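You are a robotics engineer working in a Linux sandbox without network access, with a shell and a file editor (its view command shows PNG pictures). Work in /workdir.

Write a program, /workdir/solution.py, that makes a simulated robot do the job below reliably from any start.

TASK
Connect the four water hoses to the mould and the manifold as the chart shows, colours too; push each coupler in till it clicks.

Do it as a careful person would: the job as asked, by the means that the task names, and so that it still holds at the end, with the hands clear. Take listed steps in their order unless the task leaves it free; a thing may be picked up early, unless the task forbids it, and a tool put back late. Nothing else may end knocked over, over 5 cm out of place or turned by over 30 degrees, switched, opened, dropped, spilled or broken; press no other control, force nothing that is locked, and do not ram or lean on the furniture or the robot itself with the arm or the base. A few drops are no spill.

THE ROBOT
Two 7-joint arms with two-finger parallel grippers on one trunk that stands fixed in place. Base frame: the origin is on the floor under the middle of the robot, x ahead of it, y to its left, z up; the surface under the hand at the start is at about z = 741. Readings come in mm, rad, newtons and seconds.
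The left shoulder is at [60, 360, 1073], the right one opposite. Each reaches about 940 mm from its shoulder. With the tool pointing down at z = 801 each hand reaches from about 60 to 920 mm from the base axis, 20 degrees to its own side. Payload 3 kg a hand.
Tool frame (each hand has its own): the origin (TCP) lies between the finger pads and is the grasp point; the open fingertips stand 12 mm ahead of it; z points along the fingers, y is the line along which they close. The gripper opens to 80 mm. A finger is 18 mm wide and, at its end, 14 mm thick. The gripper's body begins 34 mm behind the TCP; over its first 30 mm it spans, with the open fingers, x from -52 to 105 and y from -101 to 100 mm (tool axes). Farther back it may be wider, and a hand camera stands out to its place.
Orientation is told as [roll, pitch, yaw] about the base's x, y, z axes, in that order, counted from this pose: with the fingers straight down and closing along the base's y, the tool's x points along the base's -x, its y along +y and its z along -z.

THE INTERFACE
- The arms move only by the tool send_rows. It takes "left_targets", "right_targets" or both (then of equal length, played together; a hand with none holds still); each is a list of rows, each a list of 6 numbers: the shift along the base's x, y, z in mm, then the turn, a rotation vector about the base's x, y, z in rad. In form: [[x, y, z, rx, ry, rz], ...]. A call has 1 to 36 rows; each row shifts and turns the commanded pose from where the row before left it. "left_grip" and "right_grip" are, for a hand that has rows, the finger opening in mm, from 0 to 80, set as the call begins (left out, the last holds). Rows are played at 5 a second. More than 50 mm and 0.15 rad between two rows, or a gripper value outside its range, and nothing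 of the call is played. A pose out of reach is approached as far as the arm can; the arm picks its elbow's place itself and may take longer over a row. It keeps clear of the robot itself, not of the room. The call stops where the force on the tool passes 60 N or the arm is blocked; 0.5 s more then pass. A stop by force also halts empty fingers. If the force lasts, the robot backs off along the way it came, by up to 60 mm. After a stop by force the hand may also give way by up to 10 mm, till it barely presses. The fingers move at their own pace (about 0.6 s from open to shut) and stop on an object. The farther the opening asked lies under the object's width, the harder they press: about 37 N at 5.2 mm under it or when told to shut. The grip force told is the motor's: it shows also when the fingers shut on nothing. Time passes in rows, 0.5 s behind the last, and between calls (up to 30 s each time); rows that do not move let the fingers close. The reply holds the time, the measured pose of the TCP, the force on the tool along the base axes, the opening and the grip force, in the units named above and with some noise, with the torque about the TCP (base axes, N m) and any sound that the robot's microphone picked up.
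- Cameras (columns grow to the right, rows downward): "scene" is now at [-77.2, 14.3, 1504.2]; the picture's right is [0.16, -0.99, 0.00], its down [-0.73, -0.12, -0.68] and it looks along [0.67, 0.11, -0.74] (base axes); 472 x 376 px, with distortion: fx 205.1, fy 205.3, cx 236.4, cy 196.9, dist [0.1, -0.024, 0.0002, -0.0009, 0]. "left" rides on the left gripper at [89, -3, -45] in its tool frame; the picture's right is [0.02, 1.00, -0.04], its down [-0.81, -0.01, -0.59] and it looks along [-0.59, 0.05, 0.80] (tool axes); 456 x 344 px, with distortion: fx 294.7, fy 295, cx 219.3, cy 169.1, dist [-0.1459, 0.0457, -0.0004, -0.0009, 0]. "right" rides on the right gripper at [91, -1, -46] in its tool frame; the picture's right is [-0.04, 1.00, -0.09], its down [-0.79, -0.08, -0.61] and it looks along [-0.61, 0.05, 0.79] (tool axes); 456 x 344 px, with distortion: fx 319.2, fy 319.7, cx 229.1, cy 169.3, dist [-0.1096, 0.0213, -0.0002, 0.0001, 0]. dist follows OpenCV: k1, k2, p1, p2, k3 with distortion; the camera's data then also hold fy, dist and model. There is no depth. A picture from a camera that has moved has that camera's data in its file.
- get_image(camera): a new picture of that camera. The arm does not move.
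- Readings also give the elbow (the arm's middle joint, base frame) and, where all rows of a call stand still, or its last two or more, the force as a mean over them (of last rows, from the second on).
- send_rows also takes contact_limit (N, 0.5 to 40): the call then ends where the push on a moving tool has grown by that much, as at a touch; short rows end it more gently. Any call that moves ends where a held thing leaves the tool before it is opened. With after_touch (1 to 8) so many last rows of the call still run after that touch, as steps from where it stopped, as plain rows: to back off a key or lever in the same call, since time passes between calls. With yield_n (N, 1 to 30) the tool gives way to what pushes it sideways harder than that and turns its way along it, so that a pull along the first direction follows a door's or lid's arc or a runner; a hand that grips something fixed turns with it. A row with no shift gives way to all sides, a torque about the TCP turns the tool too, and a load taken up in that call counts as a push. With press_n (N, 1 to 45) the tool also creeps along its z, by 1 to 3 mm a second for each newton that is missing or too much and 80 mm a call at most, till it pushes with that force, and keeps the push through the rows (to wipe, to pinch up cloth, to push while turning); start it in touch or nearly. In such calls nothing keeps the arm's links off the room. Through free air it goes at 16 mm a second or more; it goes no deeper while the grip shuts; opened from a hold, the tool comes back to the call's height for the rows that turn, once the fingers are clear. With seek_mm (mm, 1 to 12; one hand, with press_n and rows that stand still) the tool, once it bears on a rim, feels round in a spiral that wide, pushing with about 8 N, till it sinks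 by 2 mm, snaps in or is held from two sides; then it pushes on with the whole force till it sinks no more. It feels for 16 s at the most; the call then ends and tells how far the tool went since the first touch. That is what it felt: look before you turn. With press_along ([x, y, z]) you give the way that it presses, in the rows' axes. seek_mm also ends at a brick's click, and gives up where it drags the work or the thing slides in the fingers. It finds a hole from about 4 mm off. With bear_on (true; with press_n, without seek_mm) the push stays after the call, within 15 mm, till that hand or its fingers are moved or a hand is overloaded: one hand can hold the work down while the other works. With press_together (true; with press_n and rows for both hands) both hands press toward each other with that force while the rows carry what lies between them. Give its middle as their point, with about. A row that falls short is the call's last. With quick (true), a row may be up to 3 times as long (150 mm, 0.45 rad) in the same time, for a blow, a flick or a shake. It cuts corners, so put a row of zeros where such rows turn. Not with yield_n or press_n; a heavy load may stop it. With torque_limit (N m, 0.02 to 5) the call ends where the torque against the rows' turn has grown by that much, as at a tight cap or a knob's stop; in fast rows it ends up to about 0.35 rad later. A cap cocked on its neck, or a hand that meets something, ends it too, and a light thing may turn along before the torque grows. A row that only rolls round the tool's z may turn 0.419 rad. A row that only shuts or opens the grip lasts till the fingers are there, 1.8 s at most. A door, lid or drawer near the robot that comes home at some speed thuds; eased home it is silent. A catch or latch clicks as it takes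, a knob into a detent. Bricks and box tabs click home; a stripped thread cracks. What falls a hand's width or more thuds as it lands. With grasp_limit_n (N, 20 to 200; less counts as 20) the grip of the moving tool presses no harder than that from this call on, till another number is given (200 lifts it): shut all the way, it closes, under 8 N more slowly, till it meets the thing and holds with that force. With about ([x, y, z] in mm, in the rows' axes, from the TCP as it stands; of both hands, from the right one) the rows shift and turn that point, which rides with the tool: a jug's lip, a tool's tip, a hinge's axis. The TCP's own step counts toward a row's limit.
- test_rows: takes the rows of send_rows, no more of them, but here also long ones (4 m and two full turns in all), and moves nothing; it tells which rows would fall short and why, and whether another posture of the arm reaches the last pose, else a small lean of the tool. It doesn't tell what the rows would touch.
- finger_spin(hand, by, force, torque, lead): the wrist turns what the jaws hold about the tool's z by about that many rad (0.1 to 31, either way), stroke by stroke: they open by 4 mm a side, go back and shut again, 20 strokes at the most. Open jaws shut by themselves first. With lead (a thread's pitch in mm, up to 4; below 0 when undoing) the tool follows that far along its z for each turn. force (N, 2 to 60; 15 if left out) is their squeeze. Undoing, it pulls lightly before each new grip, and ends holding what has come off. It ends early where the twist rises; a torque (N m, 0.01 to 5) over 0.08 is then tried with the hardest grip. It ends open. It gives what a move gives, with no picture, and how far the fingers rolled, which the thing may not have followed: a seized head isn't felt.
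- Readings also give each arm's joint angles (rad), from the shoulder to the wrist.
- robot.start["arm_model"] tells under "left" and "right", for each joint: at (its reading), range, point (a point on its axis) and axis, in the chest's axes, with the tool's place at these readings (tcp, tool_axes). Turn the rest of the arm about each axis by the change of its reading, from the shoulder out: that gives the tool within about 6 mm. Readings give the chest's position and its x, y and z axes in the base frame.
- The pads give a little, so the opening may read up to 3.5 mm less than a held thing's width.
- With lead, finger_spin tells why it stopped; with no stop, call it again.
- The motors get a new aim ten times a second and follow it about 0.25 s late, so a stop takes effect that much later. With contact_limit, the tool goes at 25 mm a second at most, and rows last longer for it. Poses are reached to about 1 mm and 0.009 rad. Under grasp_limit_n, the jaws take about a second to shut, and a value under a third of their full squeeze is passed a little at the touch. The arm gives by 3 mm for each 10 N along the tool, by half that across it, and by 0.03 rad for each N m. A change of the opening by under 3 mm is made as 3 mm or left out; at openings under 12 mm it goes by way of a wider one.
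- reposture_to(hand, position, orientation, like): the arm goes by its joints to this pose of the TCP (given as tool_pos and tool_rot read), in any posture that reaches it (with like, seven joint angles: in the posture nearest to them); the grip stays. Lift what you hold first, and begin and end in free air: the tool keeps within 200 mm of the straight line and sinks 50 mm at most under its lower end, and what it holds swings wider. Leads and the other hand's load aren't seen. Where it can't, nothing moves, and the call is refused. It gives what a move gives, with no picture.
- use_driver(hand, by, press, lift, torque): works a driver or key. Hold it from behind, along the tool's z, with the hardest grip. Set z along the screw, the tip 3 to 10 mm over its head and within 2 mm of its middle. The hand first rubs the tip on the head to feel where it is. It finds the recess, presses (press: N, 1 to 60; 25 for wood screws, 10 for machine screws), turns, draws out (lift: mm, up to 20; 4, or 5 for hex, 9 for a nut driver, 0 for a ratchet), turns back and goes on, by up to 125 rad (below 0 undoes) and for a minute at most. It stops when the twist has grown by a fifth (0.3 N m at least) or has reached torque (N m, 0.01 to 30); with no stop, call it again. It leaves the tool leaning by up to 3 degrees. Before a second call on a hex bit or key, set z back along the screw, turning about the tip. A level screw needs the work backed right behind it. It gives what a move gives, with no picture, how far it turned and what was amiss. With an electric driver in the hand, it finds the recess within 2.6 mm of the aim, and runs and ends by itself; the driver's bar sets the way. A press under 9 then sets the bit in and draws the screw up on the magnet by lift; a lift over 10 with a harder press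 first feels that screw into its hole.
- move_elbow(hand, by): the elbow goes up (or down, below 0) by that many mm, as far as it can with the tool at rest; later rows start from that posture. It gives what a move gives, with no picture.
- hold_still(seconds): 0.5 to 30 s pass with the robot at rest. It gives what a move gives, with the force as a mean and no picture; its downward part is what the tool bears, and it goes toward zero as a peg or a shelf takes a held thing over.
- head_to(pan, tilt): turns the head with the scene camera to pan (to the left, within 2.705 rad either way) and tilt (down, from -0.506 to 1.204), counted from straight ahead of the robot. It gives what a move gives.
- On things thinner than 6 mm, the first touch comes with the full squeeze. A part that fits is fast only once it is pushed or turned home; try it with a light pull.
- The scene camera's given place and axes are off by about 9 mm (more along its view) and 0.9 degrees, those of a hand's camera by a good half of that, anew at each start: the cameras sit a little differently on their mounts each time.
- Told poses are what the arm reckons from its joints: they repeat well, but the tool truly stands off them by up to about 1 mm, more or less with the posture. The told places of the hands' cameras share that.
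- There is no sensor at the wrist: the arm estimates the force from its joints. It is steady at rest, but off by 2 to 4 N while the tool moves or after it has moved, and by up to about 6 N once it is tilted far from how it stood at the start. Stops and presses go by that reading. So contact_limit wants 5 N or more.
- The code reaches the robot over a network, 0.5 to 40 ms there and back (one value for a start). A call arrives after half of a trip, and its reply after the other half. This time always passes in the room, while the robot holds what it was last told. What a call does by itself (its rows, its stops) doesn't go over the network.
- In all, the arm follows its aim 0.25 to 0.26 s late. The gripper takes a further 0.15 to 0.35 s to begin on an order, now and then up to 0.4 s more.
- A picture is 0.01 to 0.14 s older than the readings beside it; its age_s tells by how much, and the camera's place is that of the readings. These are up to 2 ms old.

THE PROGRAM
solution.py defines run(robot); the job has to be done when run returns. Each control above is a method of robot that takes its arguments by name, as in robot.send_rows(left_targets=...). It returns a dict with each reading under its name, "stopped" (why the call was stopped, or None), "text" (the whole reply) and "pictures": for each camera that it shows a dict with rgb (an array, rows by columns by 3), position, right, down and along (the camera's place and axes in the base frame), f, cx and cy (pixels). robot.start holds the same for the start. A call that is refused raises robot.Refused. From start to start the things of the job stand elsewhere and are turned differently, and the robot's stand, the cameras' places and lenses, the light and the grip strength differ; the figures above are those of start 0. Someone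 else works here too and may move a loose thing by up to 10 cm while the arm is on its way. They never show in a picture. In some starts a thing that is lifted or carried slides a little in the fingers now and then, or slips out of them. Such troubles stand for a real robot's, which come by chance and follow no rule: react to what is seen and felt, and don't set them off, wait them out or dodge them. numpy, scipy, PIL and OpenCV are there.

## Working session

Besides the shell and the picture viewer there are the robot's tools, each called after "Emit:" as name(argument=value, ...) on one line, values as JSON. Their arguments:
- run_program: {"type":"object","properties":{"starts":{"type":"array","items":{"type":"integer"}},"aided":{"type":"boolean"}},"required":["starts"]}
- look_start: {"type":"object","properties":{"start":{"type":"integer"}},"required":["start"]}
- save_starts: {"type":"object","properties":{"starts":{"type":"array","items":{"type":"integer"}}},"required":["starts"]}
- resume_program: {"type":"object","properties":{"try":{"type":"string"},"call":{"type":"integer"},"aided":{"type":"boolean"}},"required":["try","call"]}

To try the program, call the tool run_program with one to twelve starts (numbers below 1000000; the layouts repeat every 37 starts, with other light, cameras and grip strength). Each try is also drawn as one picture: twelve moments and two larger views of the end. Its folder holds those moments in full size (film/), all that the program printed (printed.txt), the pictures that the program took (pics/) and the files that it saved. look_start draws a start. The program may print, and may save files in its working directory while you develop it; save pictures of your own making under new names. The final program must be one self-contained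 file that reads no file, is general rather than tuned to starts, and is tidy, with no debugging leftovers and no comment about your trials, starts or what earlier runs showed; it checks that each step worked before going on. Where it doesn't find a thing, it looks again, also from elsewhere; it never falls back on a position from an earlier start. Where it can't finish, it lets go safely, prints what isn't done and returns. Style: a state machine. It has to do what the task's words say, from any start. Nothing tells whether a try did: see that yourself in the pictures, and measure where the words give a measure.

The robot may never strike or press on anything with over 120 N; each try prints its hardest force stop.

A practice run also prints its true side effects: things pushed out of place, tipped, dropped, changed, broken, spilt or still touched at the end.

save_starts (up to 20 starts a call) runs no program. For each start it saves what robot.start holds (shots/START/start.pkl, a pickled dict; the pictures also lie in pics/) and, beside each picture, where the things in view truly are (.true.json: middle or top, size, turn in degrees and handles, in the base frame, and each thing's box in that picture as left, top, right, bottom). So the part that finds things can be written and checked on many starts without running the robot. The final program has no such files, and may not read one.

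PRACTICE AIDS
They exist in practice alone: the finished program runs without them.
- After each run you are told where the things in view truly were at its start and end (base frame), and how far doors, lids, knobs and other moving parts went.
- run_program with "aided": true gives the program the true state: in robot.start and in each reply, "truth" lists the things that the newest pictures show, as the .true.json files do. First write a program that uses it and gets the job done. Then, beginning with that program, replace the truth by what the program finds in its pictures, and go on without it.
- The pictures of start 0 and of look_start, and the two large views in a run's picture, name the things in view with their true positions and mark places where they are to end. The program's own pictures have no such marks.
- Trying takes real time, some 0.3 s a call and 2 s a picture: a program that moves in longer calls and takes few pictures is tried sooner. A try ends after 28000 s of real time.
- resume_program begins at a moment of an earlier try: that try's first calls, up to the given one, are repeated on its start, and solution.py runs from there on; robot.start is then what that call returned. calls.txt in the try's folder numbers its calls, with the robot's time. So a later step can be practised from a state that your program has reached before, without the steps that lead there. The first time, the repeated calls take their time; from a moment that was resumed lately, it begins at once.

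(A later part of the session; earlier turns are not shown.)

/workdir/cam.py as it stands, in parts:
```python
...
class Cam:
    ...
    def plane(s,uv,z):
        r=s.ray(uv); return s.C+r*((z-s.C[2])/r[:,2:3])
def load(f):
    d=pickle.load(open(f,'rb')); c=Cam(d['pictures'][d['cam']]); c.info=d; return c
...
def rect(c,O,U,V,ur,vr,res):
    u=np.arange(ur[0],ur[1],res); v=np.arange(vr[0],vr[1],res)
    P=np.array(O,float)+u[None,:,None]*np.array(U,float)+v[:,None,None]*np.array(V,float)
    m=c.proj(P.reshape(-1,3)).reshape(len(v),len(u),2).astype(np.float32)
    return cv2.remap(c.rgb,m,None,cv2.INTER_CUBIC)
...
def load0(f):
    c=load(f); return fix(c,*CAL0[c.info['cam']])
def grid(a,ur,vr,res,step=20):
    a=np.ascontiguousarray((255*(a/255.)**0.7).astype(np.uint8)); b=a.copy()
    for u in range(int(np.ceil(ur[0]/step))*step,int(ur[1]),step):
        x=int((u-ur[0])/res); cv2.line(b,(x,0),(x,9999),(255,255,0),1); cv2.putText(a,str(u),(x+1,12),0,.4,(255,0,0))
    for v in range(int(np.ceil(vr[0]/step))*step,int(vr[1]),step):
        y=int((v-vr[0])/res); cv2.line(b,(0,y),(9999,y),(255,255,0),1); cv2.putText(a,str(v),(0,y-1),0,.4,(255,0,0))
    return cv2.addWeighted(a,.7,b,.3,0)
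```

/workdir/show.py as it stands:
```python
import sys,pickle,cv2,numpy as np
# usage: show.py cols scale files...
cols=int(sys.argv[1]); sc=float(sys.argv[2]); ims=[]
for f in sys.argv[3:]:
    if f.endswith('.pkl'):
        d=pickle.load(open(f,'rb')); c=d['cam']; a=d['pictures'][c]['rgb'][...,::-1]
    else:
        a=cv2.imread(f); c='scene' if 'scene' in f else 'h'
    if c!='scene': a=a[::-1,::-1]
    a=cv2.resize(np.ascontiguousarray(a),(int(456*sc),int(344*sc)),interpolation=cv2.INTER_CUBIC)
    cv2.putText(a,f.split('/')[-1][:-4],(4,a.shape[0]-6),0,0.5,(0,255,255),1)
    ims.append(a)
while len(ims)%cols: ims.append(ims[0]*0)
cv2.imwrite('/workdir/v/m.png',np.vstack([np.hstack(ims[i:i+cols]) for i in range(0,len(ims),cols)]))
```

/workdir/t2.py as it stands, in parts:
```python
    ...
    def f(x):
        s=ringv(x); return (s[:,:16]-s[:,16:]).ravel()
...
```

```bash
cd /workdir; grep . runs/008_start0/printed.txt | cut -c1-330; python3 show.py 4 1.0 $(ls runs/008_start0/p*.pkl | sed -n '1p;2p;5p;6p;7p;10p;11p;13p;17p;18p;21p;22p')
```

```text
shut 7.4 [595.8, 285.3, 756.5] [0.0, 0.429, -1.447] F [0.1, -0.2, 0.4] T [0.21, 0.14, -0.06] w 18.9 [] {}
(0, 0) [-33.4   0.3   7. ] [-22.9   0.    6.5] [-0.2, 0.8, -5.7]
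(1, 0) [-32.6   1.6   7.4] [-23.3   0.4   6.4] [0.0, -2.3, -3.3]
(-1, 0) [-32.4  -1.5   7.3] [-22.7  -0.2   6.4] [-1.3, 2.3, -3.7]
(2, 0) [-33.5   1.6   7.2] [-24.5   0.5   6.4] [0.0, -3.3, -4.2]
(-2, 0) [-33.5  -1.9   7.7] [-28.4  -1.7   6.7] [0.2, 1.0, -2.2]
(3, 0) [-32.8   2.8   7.8] [-28.7   3.7   6.7] [0.1, 0.9, -3.2]
(-3, 0) [-32.5  -3.5   7.7] [-28.9  -3.2   6.5] [0.8, 1.0, -2.1]
(0, 1) [-33.3   0.6   7.7] [-23.6   0.4   6.7] [1.2, 1.1, -4.7]
(0, -1) [-33.    0.7   5.4] [-23.1   0.5   5.9] [0.6, -0.2, -2.8]
(0, 2) [-33.1   0.1   9.9] [-28.7  -0.1   8.7] [0.2, 0.0, -1.6]
(0, -2) [-32.6   0.2   4.6] [-22.4   0.    5.9] [0.6, 2.1, -2.3]
(0, 3) [-33.   -0.1   9.6] [-28.5  -0.1   8.8] [-2.1, 1.0, -2.5]
(0, -3) [-32.5   0.3   4.2] [-22.6   0.1   5.4] [0.4, -0.2, 1.2]
pre 78.6 [664.9, 122.7, 799.4] [-0.002, 0.435, 3.138] F [1.8, 1.3, -1.9] T [0.0, 0.06, -0.09] w 18.9 [] {}
   [('blue', [669.0, 123.0, 793.0], -90.0, 91)]
push 79.8 [668.5, 122.3, 799.9] [-0.002, 0.433, 3.138] F [0.6, 0.2, -2.4] T [0.1, -0.04, -0.01] w 18.9 [] {}
push 80.9 [670.8, 122.9, 799.6] [-0.002, 0.433, 3.138] F [0.0, 0.8, -3.1] T [-0.11, -0.01, -0.19] w 18.9 [] {}
push 82.1 [674.5, 123.0, 798.9] [0.004, 0.438, -3.142] F [0.1, 0.8, -4.6] T [0.18, 0.05, 0.07] w 18.9 [] {}
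push 83.2 [677.2, 122.9, 798.9] [0.004, 0.438, -3.142] F [0.5, 0.5, -3.1] T [0.03, 0.19, -0.07] w 18.9 [] {}
push 84.3 [680.6, 123.0, 798.7] [0.005, 0.438, -3.142] F [0.2, 0.1, -2.7] T [0.05, -0.03, -0.03] w 18.9 [] {}
push 85.5 [682.1, 122.8, 798.9] [0.004, 0.436, 3.142] F [-2.9, 3.0, -3.1] T [-0.09, 0.0, -0.08] w 18.9 [] {}
push 86.6 [683.5, 123.3, 798.9] [0.002, 0.43, 3.14] F [-8.2, 4.8, -2.8] T [0.04, -0.07, 0.01] w 18.9 ['heard: snap'] {'heard': 'snap'}
push 87.7 [683.5, 123.3, 798.9] [0.002, 0.43, 3.14] F [-18.7, 5.4, 0.0] T [0.07, 0.01, -0.01] w 18.9 [] {}
push 88.8 [683.5, 123.3, 798.9] [0.002, 0.43, 3.14] F [-28.3, 8.3, 2.0] T [0.06, -0.02, 0.03] w 18.9 [] {}
push 90.0 [683.5, 123.3, 798.9] [0.002, 0.428, 3.138] F [-37.2, 9.5, 3.5] T [0.06, -0.06, 0.06] w 18.9 [] {}
push 91.1 [683.5, 123.3, 798.9] [0.0, 0.428, 3.138] F [-46.9, 12.6, 5.6] T [0.05, -0.1, 0.08] w 18.9 [] {}
   [('blue', [687.0, 123.0, 793.0], -90.0, 90)]
back 92.3 [683.5, 123.3, 798.9] [0.0, 0.428, 3.138] F [-34.1, 9.3, 3.0] T [0.08, -0.02, 0.05] w 18.9 [] {}
back 93.4 [683.5, 123.3, 798.9] [0.0, 0.429, 3.138] F [-22.4, 7.9, 1.1] T [0.1, 0.07, -0.07] w 18.9 [] {}
back 94.5 [683.5, 123.3, 798.9] [0.002, 0.431, 3.138] F [-9.5, 4.3, -0.1] T [0.12, 0.32, -0.19] w 18.9 [] {}
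back 95.7 [683.5, 123.4, 798.9] [0.002, 0.433, 3.138] F [4.2, 0.5, -5.0] T [0.01, 0.09, -0.06] w 18.9 [] {}
back 96.8 [678.3, 122.8, 798.9] [0.005, 0.438, -3.141] F [0.6, 0.2, -4.3] T [0.14, 0.09, 0.01] w 18.9 ['heard: pop'] {'heard': 'pop'}
back 97.9 [674.8, 123.0, 798.8] [0.004, 0.44, -3.14] F [2.4, 1.3, -4.7] T [0.19, 0.12, 0.06] w 18.9 [] {}
back 99.0 [670.2, 122.8, 800.2] [0.005, 0.442, 3.141] F [2.8, 0.0, -3.0] T [0.03, 0.14, -0.02] w 18.9 [] {}
back 100.2 [666.5, 122.5, 799.9] [0.004, 0.441, -3.142] F [1.8, 0.8, -1.5] T [0.06, 0.03, -0.2] w 18.9 [] {}
back 101.3 [662.5, 123.2, 799.3] [0.004, 0.441, -3.142] F [1.5, -0.4, -1.2] T [0.08, 0.17, -0.03] w 18.9 [] {}
back 102.4 [658.1, 122.8, 799.8] [0.004, 0.441, -3.142] F [2.1, 1.8, -2.0] T [-0.05, 0.04, -0.2] w 18.9 [] {}
back 103.6 [654.3, 122.4, 799.7] [0.005, 0.441, -3.142] F [1.7, 0.5, -1.4] T [0.1, -0.01, -0.1] w 18.9 [] {}
back 104.7 [650.2, 123.3, 800.4] [0.004, 0.441, -3.142] F [2.3, -0.1, -2.6] T [0.22, 0.07, -0.04] w 18.9 [] {}
   [('blue', [654.0, 123.0, 794.0], -90.0, 90)]
open 105.8 [650.3, 123.3, 799.9] [0.005, 0.441, -3.142] F [2.4, 0.4, -3.4] T [-0.02, -0.01, -0.14] w 29.8 [] {}
   [('red ', [646.0, 151.0, 749.0], -9.0, 90)]
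   [('blue', [678.0, 133.0, 751.0], -73.0, 80), ('blue', [686.0, -152.0, 749.0], -133.0, 90), ('red ', [646.0, 151.0, 749.0], -9.0, 90), ('red ', [576.0, -290.0, 750.0], 176.0, 85), ('blac', [704.0, 462.0, 749.0], -82.0, 90), ('blac', [717.0, 402.0, 749.0], -62.0, 90), ('blac', [649.0, -255.0, 749.0], -103.0, 90), ('blac', [628.
shut 117.3 [700.1, 461.5, 757.0] [0.002, 0.435, -2.997] F [2.1, 1.3, 1.2] T [0.01, -0.08, -0.21] w 18.9 [] {}
pre 123.6 [666.0, 267.1, 799.4] [0.0, 0.435, -3.142] F [0.4, 1.7, -0.5] T [-0.05, 0.02, -0.07] w 18.9 [] {}
   [('blac', [670.0, 267.0, 792.0], -90.0, 90)]
push 124.8 [668.4, 266.8, 799.6] [0.0, 0.435, -3.142] F [0.4, 0.0, -1.8] T [0.13, -0.03, -0.04] w 18.9 [] {}
push 125.9 [671.0, 266.6, 800.1] [0.0, 0.435, -3.142] F [-1.2, -1.0, -1.1] T [0.31, -0.02, 0.03] w 18.9 [] {}
push 127.0 [674.7, 267.0, 800.2] [-0.002, 0.435, 3.136] F [0.9, 1.0, -0.5] T [-0.02, 0.08, -0.14] w 18.9 [] {}
push 128.2 [678.2, 267.1, 800.3] [-0.002, 0.435, 3.136] F [0.0, 2.1, -1.9] T [-0.02, -0.09, -0.05] w 18.9 [] {}
push 129.3 [680.1, 267.0, 800.2] [-0.002, 0.435, 3.136] F [-1.1, 2.0, -1.9] T [0.11, -0.18, 0.06] w 18.9 [] {}
push 130.4 [682.0, 266.8, 800.3] [-0.002, 0.433, 3.136] F [-5.1, 2.2, 0.3] T [0.15, -0.13, -0.04] w 18.9 [] {}
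push 131.5 [682.2, 266.8, 800.4] [-0.002, 0.431, 3.136] F [-12.6, 2.5, 2.3] T [0.15, -0.11, -0.03] w 18.9 [] {}
push 132.7 [682.9, 267.3, 800.3] [-0.003, 0.431, 3.135] F [-18.7, 3.5, 3.3] T [-0.1, -0.29, 0.02] w 18.9 ['heard: snap'] {'heard': 'snap'}
push 133.8 [682.9, 267.3, 800.3] [-0.004, 0.428, 3.134] F [-28.5, 4.7, 6.6] T [-0.09, -0.2, -0.01] w 18.9 [] {}
push 134.9 [683.0, 267.3, 800.3] [-0.004, 0.424, 3.134] F [-38.2, 5.5, 7.4] T [-0.13, -0.33, 0.01] w 18.9 [] {}
push 136.1 [683.0, 267.3, 800.3] [-0.005, 0.419, 3.135] F [-46.3, 5.3, 9.9] T [-0.1, -0.16, 0.02] w 18.9 [] {}
   [('blac', [687.0, 267.0, 793.0], -90.0, 90)]
back 137.2 [683.0, 267.3, 800.3] [-0.005, 0.421, 3.135] F [-33.7, 4.3, 7.0] T [-0.09, -0.06, -0.01] w 18.9 [] {}
back 138.3 [683.0, 267.3, 800.2] [-0.005, 0.421, 3.135] F [-22.3, 4.6, 4.6] T [-0.08, 0.0, -0.02] w 18.9 [] {}
back 139.5 [683.0, 267.3, 800.3] [-0.003, 0.422, 3.135] F [-12.2, 3.1, 0.6] T [-0.12, -0.13, -0.02] w 18.9 [] {}
back 140.6 [682.9, 267.3, 800.2] [-0.002, 0.429, 3.134] F [-0.2, 2.2, 2.1] T [0.0, 0.4, -0.02] w 18.9 [] {}
back 141.8 [678.0, 267.1, 799.9] [0.0, 0.435, 3.136] F [1.3, 0.7, -1.7] T [0.13, 0.02, -0.04] w 18.9 ['heard: pop'] {'heard': 'pop'}
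back 142.9 [674.6, 267.0, 800.1] [-0.002, 0.435, 3.136] F [2.2, 1.5, -1.2] T [0.19, 0.14, -0.13] w 18.9 [] {}
back 144.0 [670.2, 266.2, 799.9] [0.0, 0.435, 3.135] F [1.6, 0.7, -2.0] T [0.03, 0.14, -0.05] w 18.9 [] {}
back 145.1 [666.2, 266.7, 799.9] [0.0, 0.435, 3.135] F [2.9, 0.9, -0.7] T [0.03, 0.28, -0.13] w 18.9 [] {}
back 146.3 [662.6, 266.6, 799.7] [0.0, 0.435, 3.135] F [0.6, 0.3, -3.4] T [0.05, -0.04, 0.09] w 18.9 [] {}
back 147.4 [658.3, 266.2, 799.5] [0.0, 0.435, 3.135] F [1.2, 1.5, -1.3] T [-0.14, 0.15, -0.06] w 18.9 [] {}
back 148.5 [654.4, 266.5, 799.9] [0.0, 0.435, 3.135] F [1.0, 1.0, -2.4] T [0.01, -0.01, -0.08] w 18.9 [] {}
back 149.7 [650.2, 266.5, 799.4] [0.0, 0.435, 3.135] F [1.6, 0.3, -2.0] T [0.13, 0.03, -0.02] w 18.9 [] {}
   [('blac', [654.0, 266.0, 792.0], -90.0, 90)]
open 150.8 [650.2, 266.5, 799.5] [0.0, 0.435, 3.135] F [1.7, -0.1, -1.5] T [0.17, 0.03, -0.01] w 29.8 [] {}
   [('blac', [631.0, 275.0, 751.0], -80.0, 82)]
   [('blue', [678.0, 133.0, 751.0], -73.0, 80), ('blue', [686.0, -152.0, 749.0], -133.0, 90), ('red ', [646.0, 151.0, 749.0], -9.0, 90), ('red ', [576.0, -290.0, 750.0], 176.0, 85), ('blac', [631.0, 275.0, 751.0], -80.0, 82), ('blac', [604.0, 308.0, 749.0], -27.0, 90), ('blac', [649.0, -255.0, 749.0], -103.0, 90), ('blac', [628.
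```

View /workdir/v/m.png

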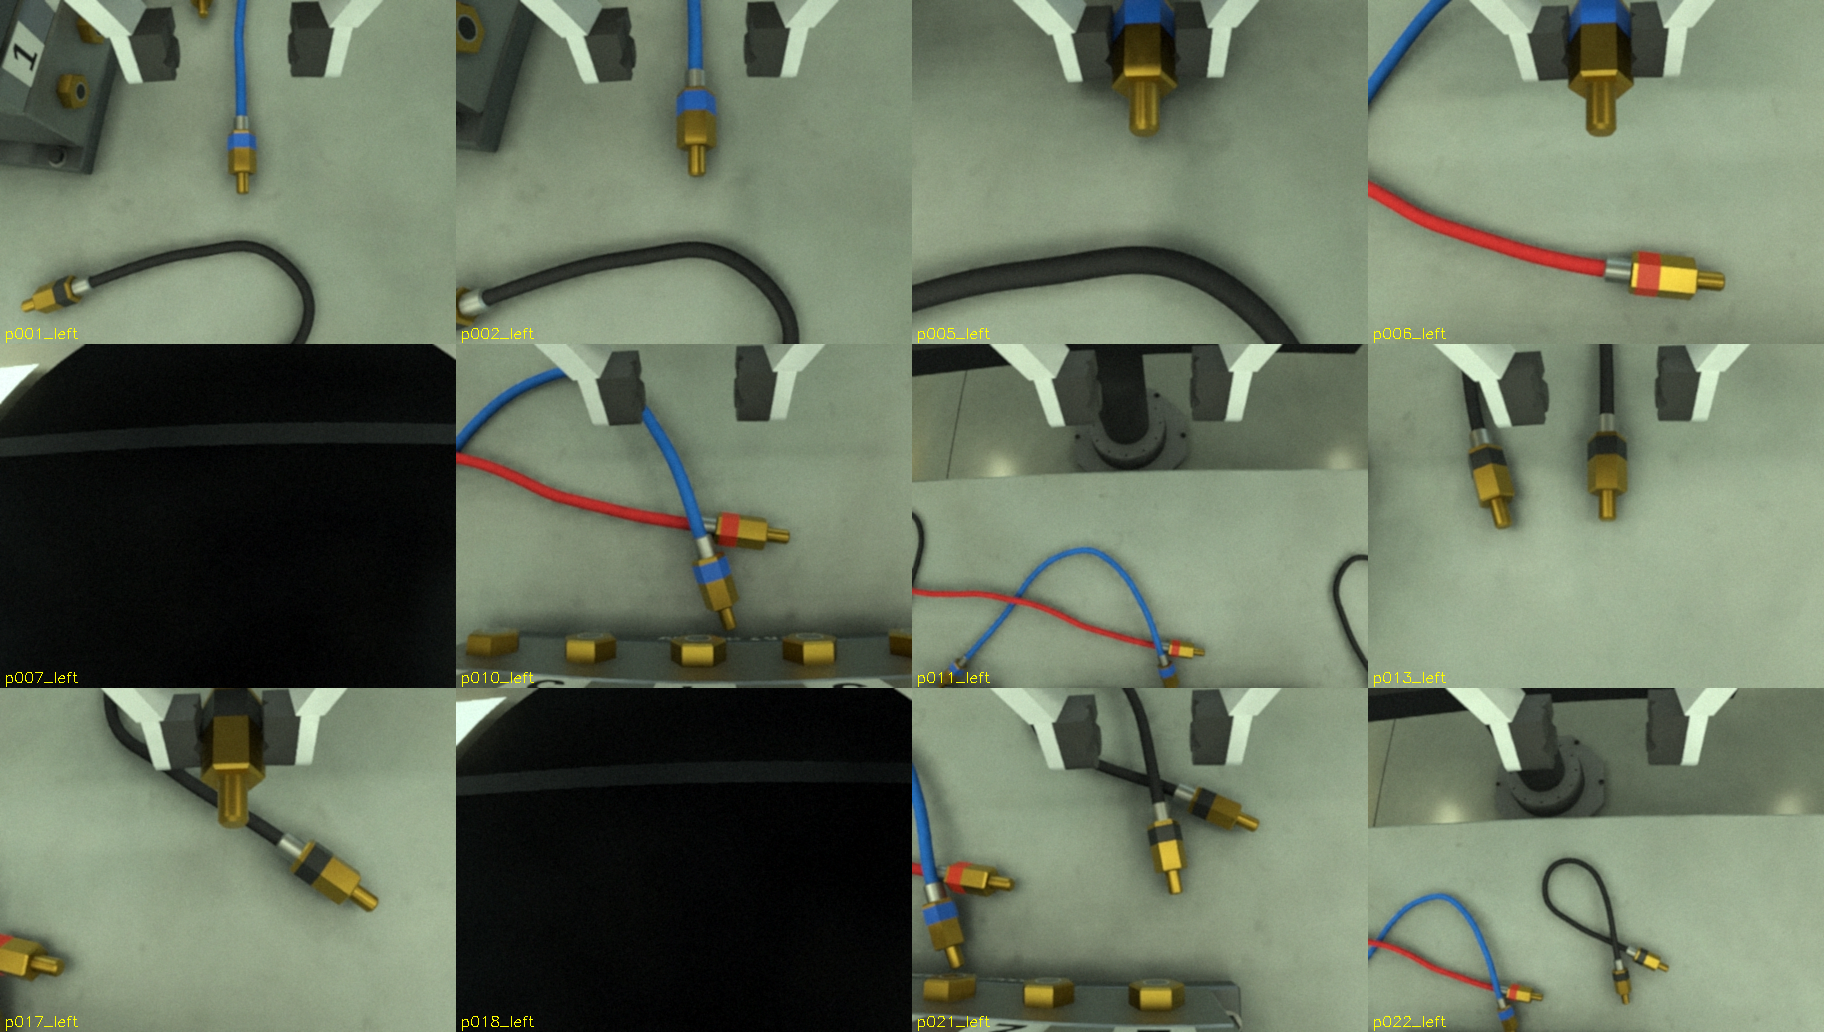

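```bash
cd /workdir
cat > t3.py <<'E'
from cam import *
import glob,json
C={int(f.split('/')[-1][1:4]):load0(f) for f in glob.glob('runs/008_start0/p*.pkl')}
ims=[]
for i,c0,h,z in ((2,(595,289),97,749.2),(2,(595,289),97,757.7),(3,(595,289),97,749.2),(3,(595,289),97,757.7),(13,(704,462),8,749.2),(13,(704,462),8,757.7)):
    h=np.radians(h);d=np.array([np.cos(h),np.sin(h),0]);n=np.array([-d[1],d[0],0])
    ur=(-36,30);vr=(-14,14)
    ims.append(grid(rect(C[i],[*c0,z],d,n,ur,vr,.08),ur,vr,.08,5)); print((C[i].C-[*c0,749.2])@np.c_[d,n,[0,0,1]])
cv2.imwrite('v/m.png',np.vstack([np.hstack(ims[i:i+2]) for i in (0,2,4)])[...,::-1])
for i in (1,6,8,12,19): print(C[i].info['left_tool_pos'],C[i].info['left_tool_rot'],C[i].info['left_joint angles'],C[i].info.get("left joints allow a turn about the tool's z of"))
from scipy import ndimage as ndi
for s in range(24):
    d=pickle.load(open(f'shots/{s}/start.pkl','rb'))
    T=json.load(open(f'shots/{s}/pics/000_scene.true.json'))['things']
    tz=np.median([t['centre'][2] for t in T if 'coupler' in t['name']])-8.5
    P=[]
    for h in ('left','right'):
        c=Cam(d['pictures'][h]); a=c.rgb.astype(np.float32); m=np.median((a/(a.sum(2,keepdims=True)+1)).reshape(-1,3),0); a=cv2.GaussianBlur(a/(3*m),(0,0),.8)
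        br=((a[...,1]-a[...,2])/(a[...,1]+12)>.25)&(a[...,0]>a[...,1])&(a[...,0]<1.9*a[...,1])
        n,l,st,ce=cv2.connectedComponentsWithStats(br.astype(np.uint8))
        P+=[c.plane(ce[k],tz+52)[0][:2] for k in range(1,n) if st[k,4]>25]
    P=np.array(P);best=(0,)
    for a in P:
        for th in np.radians(np.arange(-30,30,1.)):
            Q=a+np.array([0,48,96,144,192,240,377,443])[:,None]*np.array([np.sin(th),-np.cos(th)])
            for k in range(8):
                Q2=Q-(Q[k]-a);e=np.linalg.norm(Q2[:,None]-P,axis=2).min(1);sc=np.exp(-(e/12)**2).sum()
                if sc>best[0]: best=(sc,Q2,th)
    Q=best[1]
    print(s,tz,round(best[0],1),'p1',Q[0].round(),'yaw',np.degrees(best[2]).round(),'L',np.linalg.norm(Q-[80,360],axis=1).round(),'R',np.linalg.norm(Q-[80,-360],axis=1).round())
E
python3 t3.py
```

```text
[ 54.03563569   5.22555068 141.00474865]
[ 54.03563569   5.22555068 141.00474865]
[ 53.35985006   5.51467288 106.81349816]
[ 53.35985006   5.51467288 106.81349816]
[ 54.1776894    5.00957356 140.91402886]
[ 54.1776894    5.00957356 140.91402886]
[595.6, 284.7, 877.1] [-0.003, 0.436, -1.454] [0.113, 0.36, 0.133, 2.114, -0.578, 0.925, -0.799] [2.967, -2.967]
[568.3, 122.9, 817.8] [0.003, 0.438, 3.138] [0.18, 0.466, 0.159, 2.231, -1.436, 0.199, -1.445] [2.094, -5.585]
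[683.5, 123.3, 798.9] [0.0, 0.428, 3.138] [0.07, 0.721, 0.248, 1.888, -1.131, 0.281, -1.861] [1.745, -5.585]
[700.8, 459.9, 878.3] [-0.009, 0.437, -3.004] [-0.374, 0.478, 0.175, 2.128, -0.41, 0.117, -2.84] [1.222, -6.109]
[683.0, 267.3, 800.3] [-0.005, 0.419, 3.135] [0.204, 0.625, -0.11, 2.128, -0.428, -0.026, -2.59] [1.571, -5.934]
0 740.5 7.9 p1 [700. 268.] yaw 0.0 L [627. 635. 648. 663. 682. 703. 777. 819.] R [883. 849. 817. 787. 758. 732. 669. 647.]
1 742.5 7.9 p1 [648. 161.] yaw 2.0 L [602. 621. 643. 668. 695. 725. 818. 868.] R [770. 740. 712. 686. 662. 641. 599. 589.]
2 746.5 7.1 p1 [629. 237.] yaw 2.0 L [563. 577. 594. 615. 639. 665. 752. 799.] R [812. 778. 746. 716. 688. 662. 604. 586.]
3 734.5 8.0 p1 [682.  60.] yaw -3.0 L [672. 693. 716. 742. 769. 799. 892. 941.] R [734. 706. 679. 655. 634. 616. 584. 579.]
4 731.5 7.8 p1 [628. 317.] yaw 2.0 L [549. 557. 568. 583. 602. 624. 701. 744.] R [871. 835. 801. 768. 736. 707. 636. 610.]
5 741.5 7.0 p1 [708. 212.] yaw 0.0 L [645. 658. 673. 692. 714. 738. 818. 862.] R [849. 817. 788. 760. 734. 710. 657. 641.]
6 742.5 6.7 p1 [633. 189.] yaw -5.0 L [579. 591. 607. 626. 648. 672. 755. 800.] R [779. 743. 709. 676. 645. 616. 549. 526.]
7 744.5 6.0 p1 [790. 230.] yaw -1.0 L [722. 731. 743. 759. 776. 797. 867. 906.] R [923. 893. 864. 837. 811. 788. 735. 718.]
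8 738.5 7.3 p1 [731. 228.] yaw 1.0 L [664. 676. 691. 709. 730. 753. 832. 874.] R [877. 846. 817. 790. 765. 742. 690. 674.]
9 742.5 7.6 p1 [765. 113.] yaw -6.0 L [728. 741. 757. 775. 796. 819. 896. 939.] R [832. 802. 773. 747. 722. 700. 653. 640.]
10 746.5 7.3 p1 [728. 139.] yaw -1.0 L [685. 701. 720. 742. 766. 792. 877. 923.] R [818. 789. 762. 737. 714. 694. 653. 643.]
11 742.5 7.1 p1 [746. 119.] yaw -1.0 L [709. 726. 745. 768. 792. 819. 904. 950.] R [820. 793. 767. 743. 722. 704. 667. 659.]
12 736.5 7.9 p1 [644. 252.] yaw 5.0 L [574. 589. 607. 629. 653. 680. 768. 815.] R [832. 801. 771. 743. 717. 694. 642. 626.]
13 737.5 7.2 p1 [775. 110.] yaw -9.0 L [738. 749. 762. 778. 797. 818. 890. 930.] R [839. 807. 776. 748. 721. 697. 643. 626.]
14 743.5 7.8 p1 [806. 120.] yaw -7.0 L [765. 776. 789. 805. 824. 845. 916. 956.] R [871. 840. 812. 785. 760. 738. 689. 674.]
15 741.5 6.0 p1 [614. 122.] yaw -5.0 L [585. 602. 623. 646. 672. 701. 792. 841.] R [719. 685. 652. 622. 593. 568. 512. 497.]
16 747.5 6.9 p1 [641. 231.] yaw -2.0 L [576. 587. 601. 619. 640. 664. 745. 790.] R [815. 780. 746. 714. 683. 655. 588. 566.]
17 742.5 7.9 p1 [757. 171.] yaw 4.0 L [703. 721. 741. 764. 789. 816. 902. 948.] R [861. 835. 811. 789. 770. 753. 721. 714.]
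18 731.5 7.6 p1 [751.  53.] yaw -5.0 L [738. 756. 776. 798. 823. 849. 935. 980.] R [788. 760. 735. 712. 691. 673. 639. 633.]
19 731.5 7.9 p1 [610. 260.] yaw -1.0 L [540. 550. 564. 582. 603. 627. 709. 754.] R [816. 779. 744. 710. 679. 649. 577. 552.]
20 740.5 7.9 p1 [732. 133.] yaw 2.0 L [691. 709. 731. 755. 781. 809. 899. 946.] R [817. 791. 766. 744. 724. 707. 675. 669.]
21 735.5 7.6 p1 [606. 121.] yaw -5.0 L [578. 595. 616. 640. 667. 695. 788. 837.] R [713. 678. 645. 614. 586. 560. 504. 489.]
22 730.5 7.3 p1 [720. 262.] yaw 1.0 L [648. 657. 671. 687. 706. 728. 802. 844.] R [892. 860. 830. 801. 774. 749. 692. 672.]
23 733.5 7.5 p1 [710. 323.] yaw 5.0 L [632. 640. 652. 668. 686. 708. 781. 823.] R [929. 898. 867. 839. 812. 788. 731. 711.]
```

View /workdir/v/m.png

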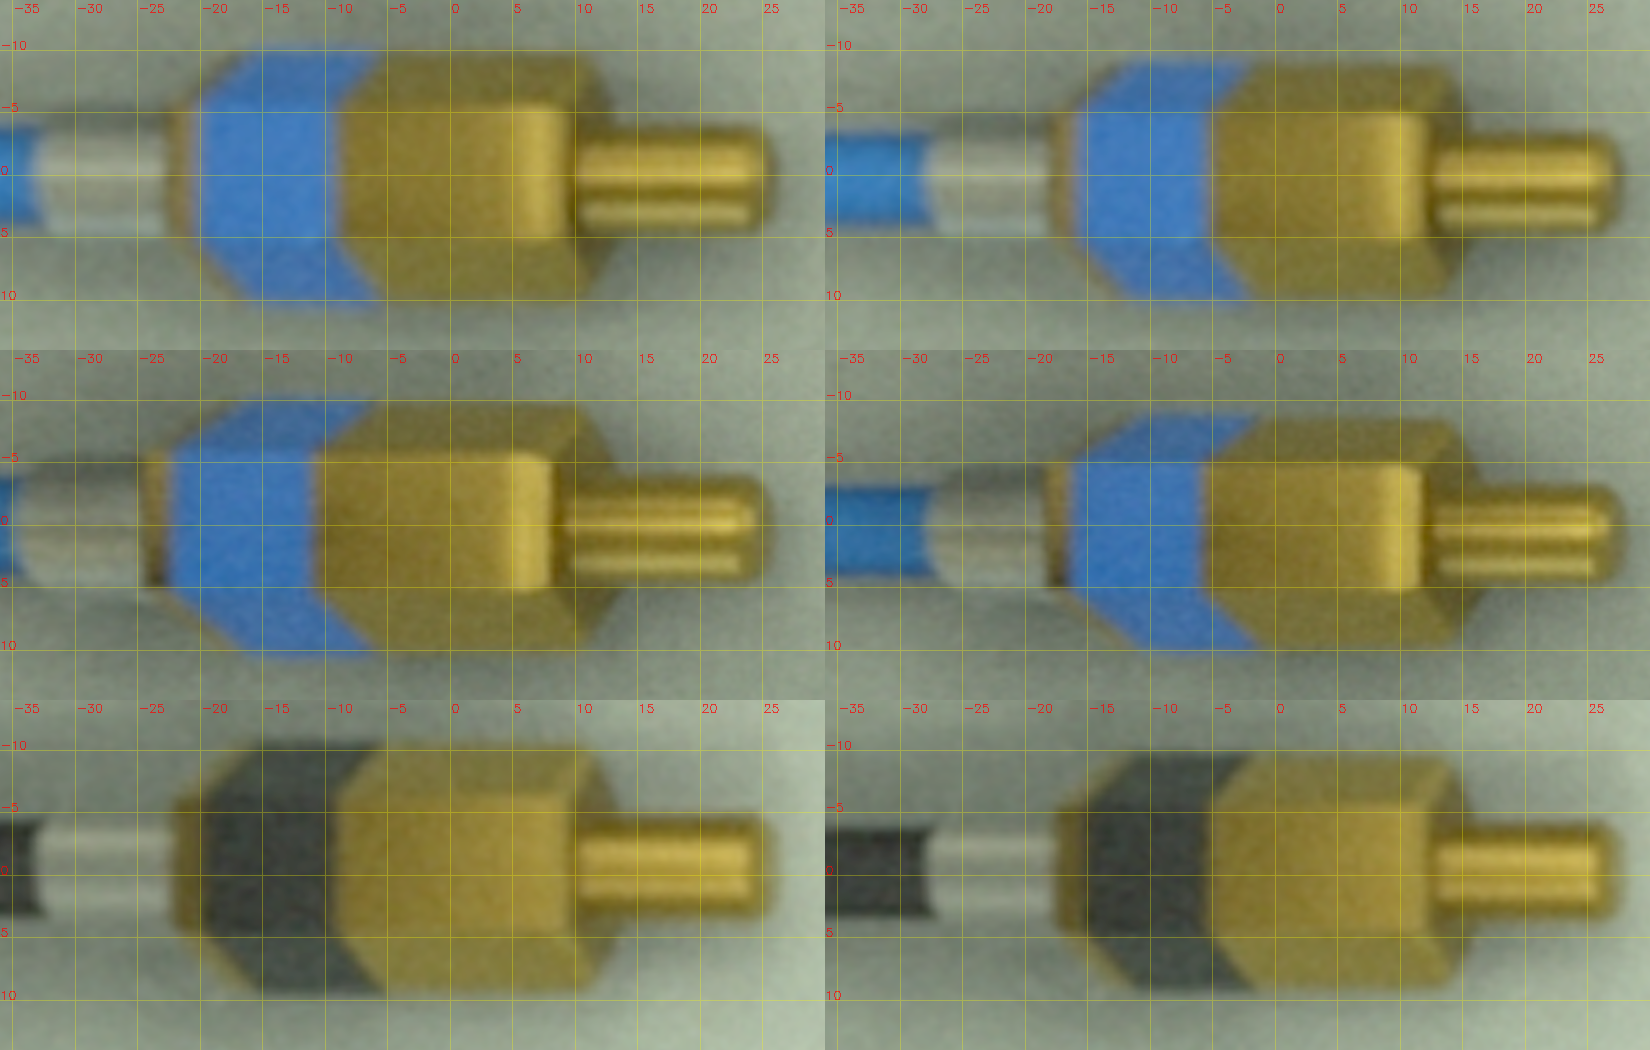

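```bash
cd /workdir; mkdir -p src
cat > src/10_head.py <<'E'
"""Connect the four water hoses to the mould and the manifold as the chart shows.

The robot finds the ports, calibrates both hand cameras on their holes and reads
the chart.  Then it works through the couplers: survey the bench, pick a coupler
up, measure how it sits in the fingers, push it in till it snaps, let go.
Lengths are in mm and angles in rad, in the base frame unless said otherwise.
"""
import itertools
from dataclasses import dataclass, field

import cv2
import numpy as np
from scipy import ndimage
from scipy.optimize import least_squares
from scipy.spatial.transform import Rotation

DEG = np.pi / 180
UP = np.array([0.0, 0.0, 1.0])
TOOL_DOWN = np.diag([-1.0, 1.0, -1.0])
COLOURS = ("blue", "red", "black")

ROUGH_BENCH_Z = 741.0       # only aims the first look
PORT_HEIGHT = 52.0          # of a port's axis over the bench
PORT_SPACING = 48.0
LABEL_RISE = 21.0           # from a manifold port up to its coloured label

# A coupler, along its axis from its middle.
TIP, HEX_FRONT, BAND_FRONT, BAND_REAR, HEX_REAR, TAIL = 25.5, 11.5, -5.7, -15.7, -18.5, -30.5
SPIGOT_RADIUS, HEX_RADIUS, HEX_FLAT, HOSE_RADIUS = 4.0, 9.8, 8.5, 4.0


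class Setback(Exception):
    """A step did not work; the job goes on from a new look."""


class GiveUp(Exception):
    """The job cannot be finished."""


def unit(v):
    return v / np.linalg.norm(v, axis=-1, keepdims=True)


def wrap(angle):
    return (angle + np.pi) % (2 * np.pi) - np.pi


def direction(heading):
    return np.array([np.cos(heading), np.sin(heading), 0.0])


def heading_of(v):
    return float(np.arctan2(v[1], v[0]))


def ramp(x, low, high):
    """0 at low, 1 at high, linear between."""
    return np.clip((x - low) / (high - low), 0.0, 1.0)


def at_height(point, z):
    return np.array([point[0], point[1], z])


E
cat > src/20_picture.py <<'E'
# ---------------------------------------------------------------- pictures

class Picture:
    """A hand camera's picture with its lens, its place and its colour maps."""

    def __init__(self, data, arm):
        self.arm = arm
        self.told_centre = np.array(data["position"], float)
        u, _, vt = np.linalg.svd(np.array([data["right"], data["down"], data["along"]], float))
        self.told_axes = u @ vt
        self.focal = np.array([data["f"], data.get("fy", data["f"])])
        self.middle = np.array([data["cx"], data["cy"]])
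        self.dist = np.array(data.get("dist", np.zeros(5)), float)
        self.opening = arm.width
        raw = np.asarray(data["rgb"], np.float32) + 1
        self.size = np.array(raw.shape[1::-1])
        cast = np.median((raw / raw.mean(2, keepdims=True))[::4, ::4].reshape(-1, 3), axis=0)
        self.rgb = raw / cast
        self.grey = self.rgb.mean(2)
        self.maps = self._colour_maps()

    def _colour_maps(self):
        smooth = cv2.GaussianBlur(self.rgb, (0, 0), 0.6)
        hue = cv2.cvtColor(smooth, cv2.COLOR_RGB2HSV)[..., 0]
        hue = np.where(hue > 300, hue - 360, hue)
        vivid = np.ptp(smooth, axis=2) / (smooth.max(2) + 12)
        return {"brass": ramp(vivid, 0.2, 0.42) * ramp(hue, 14, 24) * ramp(hue, 80, 62),
                "red": ramp(vivid, 0.25, 0.5) * ramp(hue, 24, 14),
                "blue": ramp(vivid, 0.2, 0.42) * ramp(hue, 175, 195) * ramp(hue, 275, 255)}

    @property
    def centre(self):
        return self.told_centre + self.arm.mount_error[:3] @ self.told_axes

    @property
    def axes(self):
        return cv2.Rodrigues(self.arm.mount_error[3:])[0] @ self.told_axes

    def tool_frame(self):
        """The TCP and the tool's axes (as columns) when the picture was taken."""
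        axes = self.told_axes.T @ self.arm.camera_axes
        return self.told_centre - axes @ self.arm.camera_place, axes

    def project(self, points):
        local = (np.asarray(points, float) - self.centre) @ self.axes.T
        depth = np.maximum(local[..., 2], 1.0)
        x, y = np.clip(local[..., 0] / depth, -1.3, 1.3), np.clip(local[..., 1] / depth, -1.0, 1.0)
        k1, k2, p1, p2, k3 = self.dist
        r2 = x * x + y * y
        radial = 1 + r2 * (k1 + r2 * (k2 + r2 * k3))
        bent = np.stack([x * radial + 2 * p1 * x * y + p2 * (r2 + 2 * x * x),
                         y * radial + 2 * p2 * x * y + p1 * (r2 + 2 * y * y)], -1)
        return bent * self.focal + self.middle

    def rays(self, pixels):
        lens = np.array([[self.focal[0], 0, self.middle[0]], [0, self.focal[1], self.middle[1]], [0, 0, 1]])
        flat = cv2.undistortPoints(np.asarray(pixels, float).reshape(-1, 1, 2), lens, self.dist)[:, 0]
        return unit(np.c_[flat, np.ones(len(flat))] @ self.axes)

    def on_level(self, pixels, z):
        rays = self.rays(pixels)
        return self.centre + rays * (z - self.centre[2]) / rays[:, 2:]

    def shows(self, points, margin=0):
        pixels = self.project(points)
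        return np.all((pixels >= margin) & (pixels <= self.size - 1 - margin), axis=-1)

    def sample(self, image, points):
        """The image's values at a two-dimensional array of points in space."""
        return cv2.remap(image, self.project(points).astype(np.float32), None, cv2.INTER_LINEAR,
                         borderMode=cv2.BORDER_REPLICATE)

    def cover(self, solids):
        """1 where one of the convex solids, each given by its corners, lies in the picture."""
        mask = np.zeros(self.grey.shape, np.float32)
        for corners in solids:
            outline = np.concatenate([corners, (corners[:, None] + corners[None]).reshape(-1, 3) / 2])
            cv2.fillConvexPoly(mask, cv2.convexHull(self.project(outline).round().astype(np.int32)), 1.0)
        return mask

    def finger_cover(self):
        tcp, axes = self.tool_frame()
        gap = self.opening / 2
        parts = [box_corners((-10, 10), (gap - 1, gap + 16), (-10, 13)),
                 box_corners((-12, 12), (gap + 5, gap + 28), (-34, -6))]
        return self.cover([tcp + (part * [1, side, 1]) @ axes.T for part in parts for side in (1, -1)])


def box_corners(xs, ys, zs):
    return np.array(list(itertools.product(xs, ys, zs)), float)


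def plane_grid(origin, across, down, columns, rows):
    """Points origin + column * across + row * down, as an array of rows by columns."""
    return origin + np.asarray(columns)[None, :, None] * across + np.asarray(rows)[:, None, None] * down


def blob_centres(weight, least_area):
    _, _, stats, centres = cv2.connectedComponentsWithStats((weight > 0.5).astype(np.uint8))
    return centres[1:][stats[1:, cv2.CC_STAT_AREA] >= least_area]


def peaks(score, least, size):
    """(row, column) of the local maxima over least, the highest first."""
    found = np.argwhere((score >= ndimage.maximum_filter(score, size)) & (score > least))
    kept = []
    for place in sorted(found, key=lambda p: -score[tuple(p)]):
        if all(np.abs(place - other).max() > size / 2 for other in kept):
            kept.append(place)
    return kept


E
cat > src/30_arm.py <<'E'
# ---------------------------------------------------------------- arms

@dataclass
class Pose:
    """A place of the TCP with the tool's yaw (not wrapped) and pitch."""
    point: np.ndarray
    yaw: float
    pitch: float
    roll: float = 0.0

    @property
    def axes(self):
        return Rotation.from_euler("xyz", [self.roll, self.pitch, self.yaw]).as_matrix() @ TOOL_DOWN

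    @property
    def vector(self):
        return np.r_[self.point, self.yaw, self.pitch, self.roll]

    def at(self, point):
        return Pose(np.asarray(point, float), self.yaw, self.pitch, self.roll)

    def shifted(self, shift):
        return self.at(self.point + shift)

    def row_to(self, other):
        return np.r_[other.point - self.point, Rotation.from_matrix(other.axes @ self.axes.T).as_rotvec()]


def rows_through(poses, step, turn):
    """Rows of at most step mm and turn rad that lead from the first pose through the others."""
    rows = []
    for start, end in zip(poses, poses[1:]):
        change = end.vector - start.vector
        count = int(np.ceil(max(np.linalg.norm(change[:3]) / step, np.abs(change[3:]).sum() / turn, 1)))
        stops = [Pose(v[:3], *v[3:]) for v in np.linspace(start.vector, end.vector, count + 1)]
        rows += [a.row_to(b).tolist() for a, b in zip(stops, stops[1:])]
    return rows


class Arm:
    """One arm with its gripper and camera."""

    REST = [[0.0] * 6]

    def __init__(self, robot, name, sounds):
        self.robot, self.name, self.sounds = robot, name, sounds
        self.side = 1 if name == "left" else -1
        self.reply = robot.start
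        self.aim = Pose(np.zeros(3), 0.0, 0.0)
        self.aim = self.pose
        self.mount_error = np.zeros(6)
        first = Picture(robot.start["pictures"][name], self)
        self.camera_axes = first.told_axes @ self.aim.axes
        self.camera_place = (first.told_centre - self.aim.point) @ self.aim.axes

    def reading(self, what):
        return np.array(self.reply[f"{self.name}_{what}"], float)

    @property
    def pose(self):
        roll, pitch, yaw = self.reading("tool_rot")
        return Pose(self.reading("tool_pos"), self.aim.yaw + wrap(yaw - self.aim.yaw), pitch, roll)

    @property
    def width(self):
        return float(self.reading("width"))

    @property
    def force(self):
        return self.reading("force")

    def facing(self, point, heading, lean):
        """The pose with the camera ahead along heading and the hand leaning back."""
        return Pose(np.asarray(point, float), heading - self.side * np.pi, lean)

    def _take(self, reply):
        self.reply = reply
        self.sounds.append(str(reply.get("heard", "")))

    def play(self, rows, grip=None, **options):
        """Send rows; False if the robot stopped them."""
        if grip is not None:
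            options[f"{self.name}_grip"] = float(grip)
        for first in range(0, len(rows), 36):
            self._take(self.robot.send_rows(**{f"{self.name}_targets": rows[first:first + 36]}, **options))
            if self.reply["stopped"]:
                return False
        return True

    def go(self, *poses, step=45.0, turn=0.14, **options):
        """Move through the poses; True if the tool has arrived at the last."""
        for pose in poses:
            rows = rows_through([self.aim, pose], step, turn)
            free = self.play(rows, **options)
            self.aim = Pose(pose.point, (self.aim.yaw + pose.yaw) / 2, pose.pitch)
            miss = self.pose.row_to(pose)
            if not free or np.linalg.norm(miss[:3]) > 6 or np.linalg.norm(miss[3:]) > 0.05:
                self.aim = self.pose
                return False
            self.aim = pose
        return True

    def must_go(self, *poses, **options):
        if not self.go(*poses, **options):
            raise Setback(f"the {self.name} hand did not arrive ({self.reply['stopped'] or 'fell short'})")

    def trim(self, tolerance=0.5):
        """Take out what is left between the tool's pose and its aim."""
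        for _ in range(4):
            miss = self.pose.row_to(self.aim)
            if np.linalg.norm(miss[:3]) < tolerance and np.linalg.norm(miss[3:]) < 0.012:
                break
            self.play([(0.8 * miss).tolist()] + self.REST)

    def can_go(self, *poses):
        path = [self.aim, *poses]
        rows = next(r for r in (rows_through(path, 80.0 * k, 0.3 * k) for k in range(1, 12)) if len(r) <= 36)
        try:
            return "fall short" not in self.robot.test_rows(**{f"{self.name}_targets": rows})["text"]
        except self.robot.Refused:
            return False

    def set_grip(self, opening):
        self.play(self.REST * 5, grip=opening)
        return self.width

    def look(self):
        self.play(self.REST)
        return Picture(self.robot.get_image(camera=self.name)["pictures"][self.name], self)


E
cat > src/40_ports.py <<'E'
# ---------------------------------------------------------------- ports

def find_port_row(picture):
    """Rough places of six brass sockets in an evenly spaced row, from left to right, or None."""
    blobs = blob_centres(cv2.morphologyEx(picture.maps["brass"], cv2.MORPH_CLOSE, np.ones((3, 3))), 20)
    if len(blobs) < 6:
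        return None
    points = picture.on_level(blobs, ROUGH_BENCH_Z + PORT_HEIGHT)
    best, best_miss = None, 7.0
    for left, right in itertools.permutations(points, 2):
        span = left - right
        if span[1] > abs(span[0]) and abs(np.linalg.norm(span) / (5 * PORT_SPACING) - 1) < 0.18:
            row = np.linspace(left, right, 6)
            miss = np.linalg.norm(row[:, None] - points, axis=2).min(1).max()
            if miss < best_miss:
                best, best_miss = row, miss
    return best


def find_sockets(picture, middle, left, half_width):
    """Brass rings round a hole in the upright plane through middle, the clearest first."""
    columns, rows = np.arange(-half_width - 9, half_width + 9.1, 0.5), np.arange(-27, 27.1, 0.5)
    grid = plane_grid(middle, left, UP, columns, rows)
    brass = picture.sample(picture.maps["brass"], grid) * picture.shows(grid)
    radius = np.hypot(*np.meshgrid(*[np.arange(-9, 9.1, 0.5)] * 2))
    ring, hole = (radius > 6) & (radius < 8.6), radius < 4
    score = cv2.matchTemplate(brass, (ring / ring.sum() - hole / hole.sum()).astype(np.float32), cv2.TM_CCORR)
    return [grid[row + 18, column + 18] for row, column in peaks(score, 0.45, 50)]


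def locate_hole(picture, guess, left):
    """The pixel of a port's centre, about which its face is symmetric, or None."""
    sockets = find_sockets(picture, guess, left, 16) if picture.shows(guess, 8) else []
    if not sockets:
        return None
    angles = np.arange(32) * np.pi / 16
    rings = np.arange(3, 7.1, 0.4)[:, None, None] * (np.outer(np.cos(angles), left) + np.outer(np.sin(angles), UP))

    def colours(shift):
        pixels = picture.project(sockets[0] + shift[0] * left + shift[1] * UP + rings)
        return np.stack([ndimage.map_coordinates(picture.rgb[..., k], [pixels[..., 1], pixels[..., 0]], order=1,
                                                 output=float) for k in range(3)], -1)

    def asymmetry(shift):
        seen = colours(shift)
        return (seen[:, :16] - seen[:, 16:]).ravel()

    fit = least_squares(asymmetry, np.zeros(2), loss="soft_l1", f_scale=8, max_nfev=25)
    contrast = colours(fit.x).mean(1).std(0).mean() + 1
    if np.sqrt(np.mean(fit.fun ** 2)) > 0.7 * contrast or np.linalg.norm(fit.x) > 4:
        return None
    return picture.project(sockets[0] + fit.x[0] * left + fit.x[1] * UP)


def adjust(points, sightings, arms):
    """Fit the ports' places and the cameras' mount errors to (picture, port index, pixel) sightings."""
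    spread = np.tile([5.0, 5.0, 5.0, 0.01, 0.01, 0.01], len(arms))
    count = len(spread)

    def misses(x):
        for arm, error in zip(arms, x[:count].reshape(-1, 6)):
            arm.mount_error = error.copy()
        places = x[count:].reshape(-1, 3)
        seen = [picture.project(places[index]) - pixel for picture, index, pixel in sightings]
        return np.r_[np.ravel(seen) / 0.25, x[:count] / spread, (places - points).ravel() / 30]

    start = np.r_[np.ravel([arm.mount_error for arm in arms]), points.ravel()]
    fit = least_squares(misses, start, loss="soft_l1", f_scale=1.5, max_nfev=30,
                        x_scale=np.r_[spread, np.full(points.size, 5.0)])
    pixel_misses = np.linalg.norm(misses(fit.x)[:2 * len(sightings)].reshape(-1, 2), axis=1) * 0.25
    return fit.x[count:].reshape(-1, 3), pixel_misses


def label_colour(picture, port, left):
    """'blue' or 'red' if such a label is over the port, else None."""
    patch = plane_grid(port + LABEL_RISE * UP, left, UP, np.arange(-22, 23), np.arange(-5, 6))
    share = {colour: picture.sample(picture.maps[colour], patch).mean() for colour in ("blue", "red")}
    colour = max(share, key=share.get)
    return colour if share[colour] > 0.25 else None


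class Station:
    """The frame of the mould's port row: x into the mould, y to the left, z up from the bench."""

    def __init__(self, row):
        self.left = unit(at_height(np.linspace(1, -1, len(row)) @ row, 0.0))
        self.inward = np.cross(self.left, UP)
        self.heading = heading_of(self.inward)
        self.axes = np.array([self.inward, self.left, UP])
        self.origin = row.mean(0) - PORT_HEIGHT * UP

    @property
    def bench_z(self):
        return self.origin[2]

    def local(self, points):
        return (np.asarray(points, float) - self.origin) @ self.axes.T

    def world(self, points):
        return self.origin + np.asarray(points, float) @ self.axes


E
mkdir -p dev; cat > dev/collect.py <<'E'
import pickle
CAL=[(-110,0,185,0,-10,0),(-75,0,110,0,-13,0),(-115,70,145,-35,-13,0),(-115,-70,145,35,-13,0),(-75,25,145,0,-13,25),(-75,-25,145,0,-13,-25),(-65,0,95,0,-33,0),(-70,0,185,0,12,0)]
def run(robot):
    sounds=[];L,R=arms=[Arm(robot,n,sounds) for n in ('left','right')]
    def park(a): a.go(Pose(np.array([380,a.side*520,1130.]),a.aim.yaw,a.aim.pitch))
    park(R)
    for y in (60,220,-100):
        L.go(Pose(np.array([450,y,1100.]),0,-10*DEG)); row=find_port_row(L.look())
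        if row is not None: break
    print('row',y,row[[0,5]].round())
    pts=row; S=[]; out={}
    def calib(a,y0):
        nonlocal pts
        for x,y,z,ya,pi,ro in CAL:
            st=Station(pts[:6])
            ok=a.go(Pose(st.world([x,y+y0,z]),st.heading+ya*DEG,pi*DEG,ro*DEG))
            p=a.look()
            if a is R and len(pts)==6:
                f={label_colour(p,s,st.left):s for s in find_sockets(p,st.world([0,-320,PORT_HEIGHT]),st.left,150)[::-1]}
                print(f); pts=np.r_[pts,[f['blue'],f['red']]]
            n=len(S)
            for k,P in enumerate(pts):
                uv=locate_hole(p,P,st.left)
                if uv is not None: S.append((p,k,uv))
            pts,e=adjust(pts,S,arms)
            print(a.name,ok,len(S)-n,pts[0].round(1),np.median(e).round(2),e.max().round(2))
    calib(L,20)
    st=Station(pts[:6]); ch=[]
    for x,y in ((-120,0),(-60,80)):
        print(L.go(Pose(st.world([x,y,290]),st.heading,-38*DEG))); ch.append(L.look())
    park(L); R.go(Pose(st.world([-150,-250,300]),st.heading,0)); calib(R,-215)
    st=Station(pts[:6]); print('LOC',st.local(pts).round(1).tolist(), 'bench',st.bench_z.round(1))
    sv=[]
    for a,ys in ((R,(-480,-220)),(L,(300,40))):
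        a.go(a.aim.at(at_height(a.aim.point,1100)))
        for y in ys:
            ok=a.go(a.facing(st.world([-150,y,390]),st.heading,30*DEG),grip=0); sv.append(a.look()); print(ok,a.reading('joint angles'))
        park(a)
    for a in arms: a.robot=None; a.reply={k:v for k,v in a.reply.items() if k!='pictures'}
    def pk(p): return dict(p.__dict__,arm=p.arm.name,maps=None,grey=None,rgb=p.rgb.astype(np.float16))
    pickle.dump(dict(pts=pts,arms={a.name:dict(mount_error=a.mount_error,camera_axes=a.camera_axes,camera_place=a.camera_place) for a in arms},chart=[pk(p) for p in ch],survey=[pk(p) for p in sv],first=pk(S[0][0])),open('data.pkl','wb'))
    print('\n'*1500)
E
cat src/*.py dev/collect.py > solution.py
```

```text
(no output)
```

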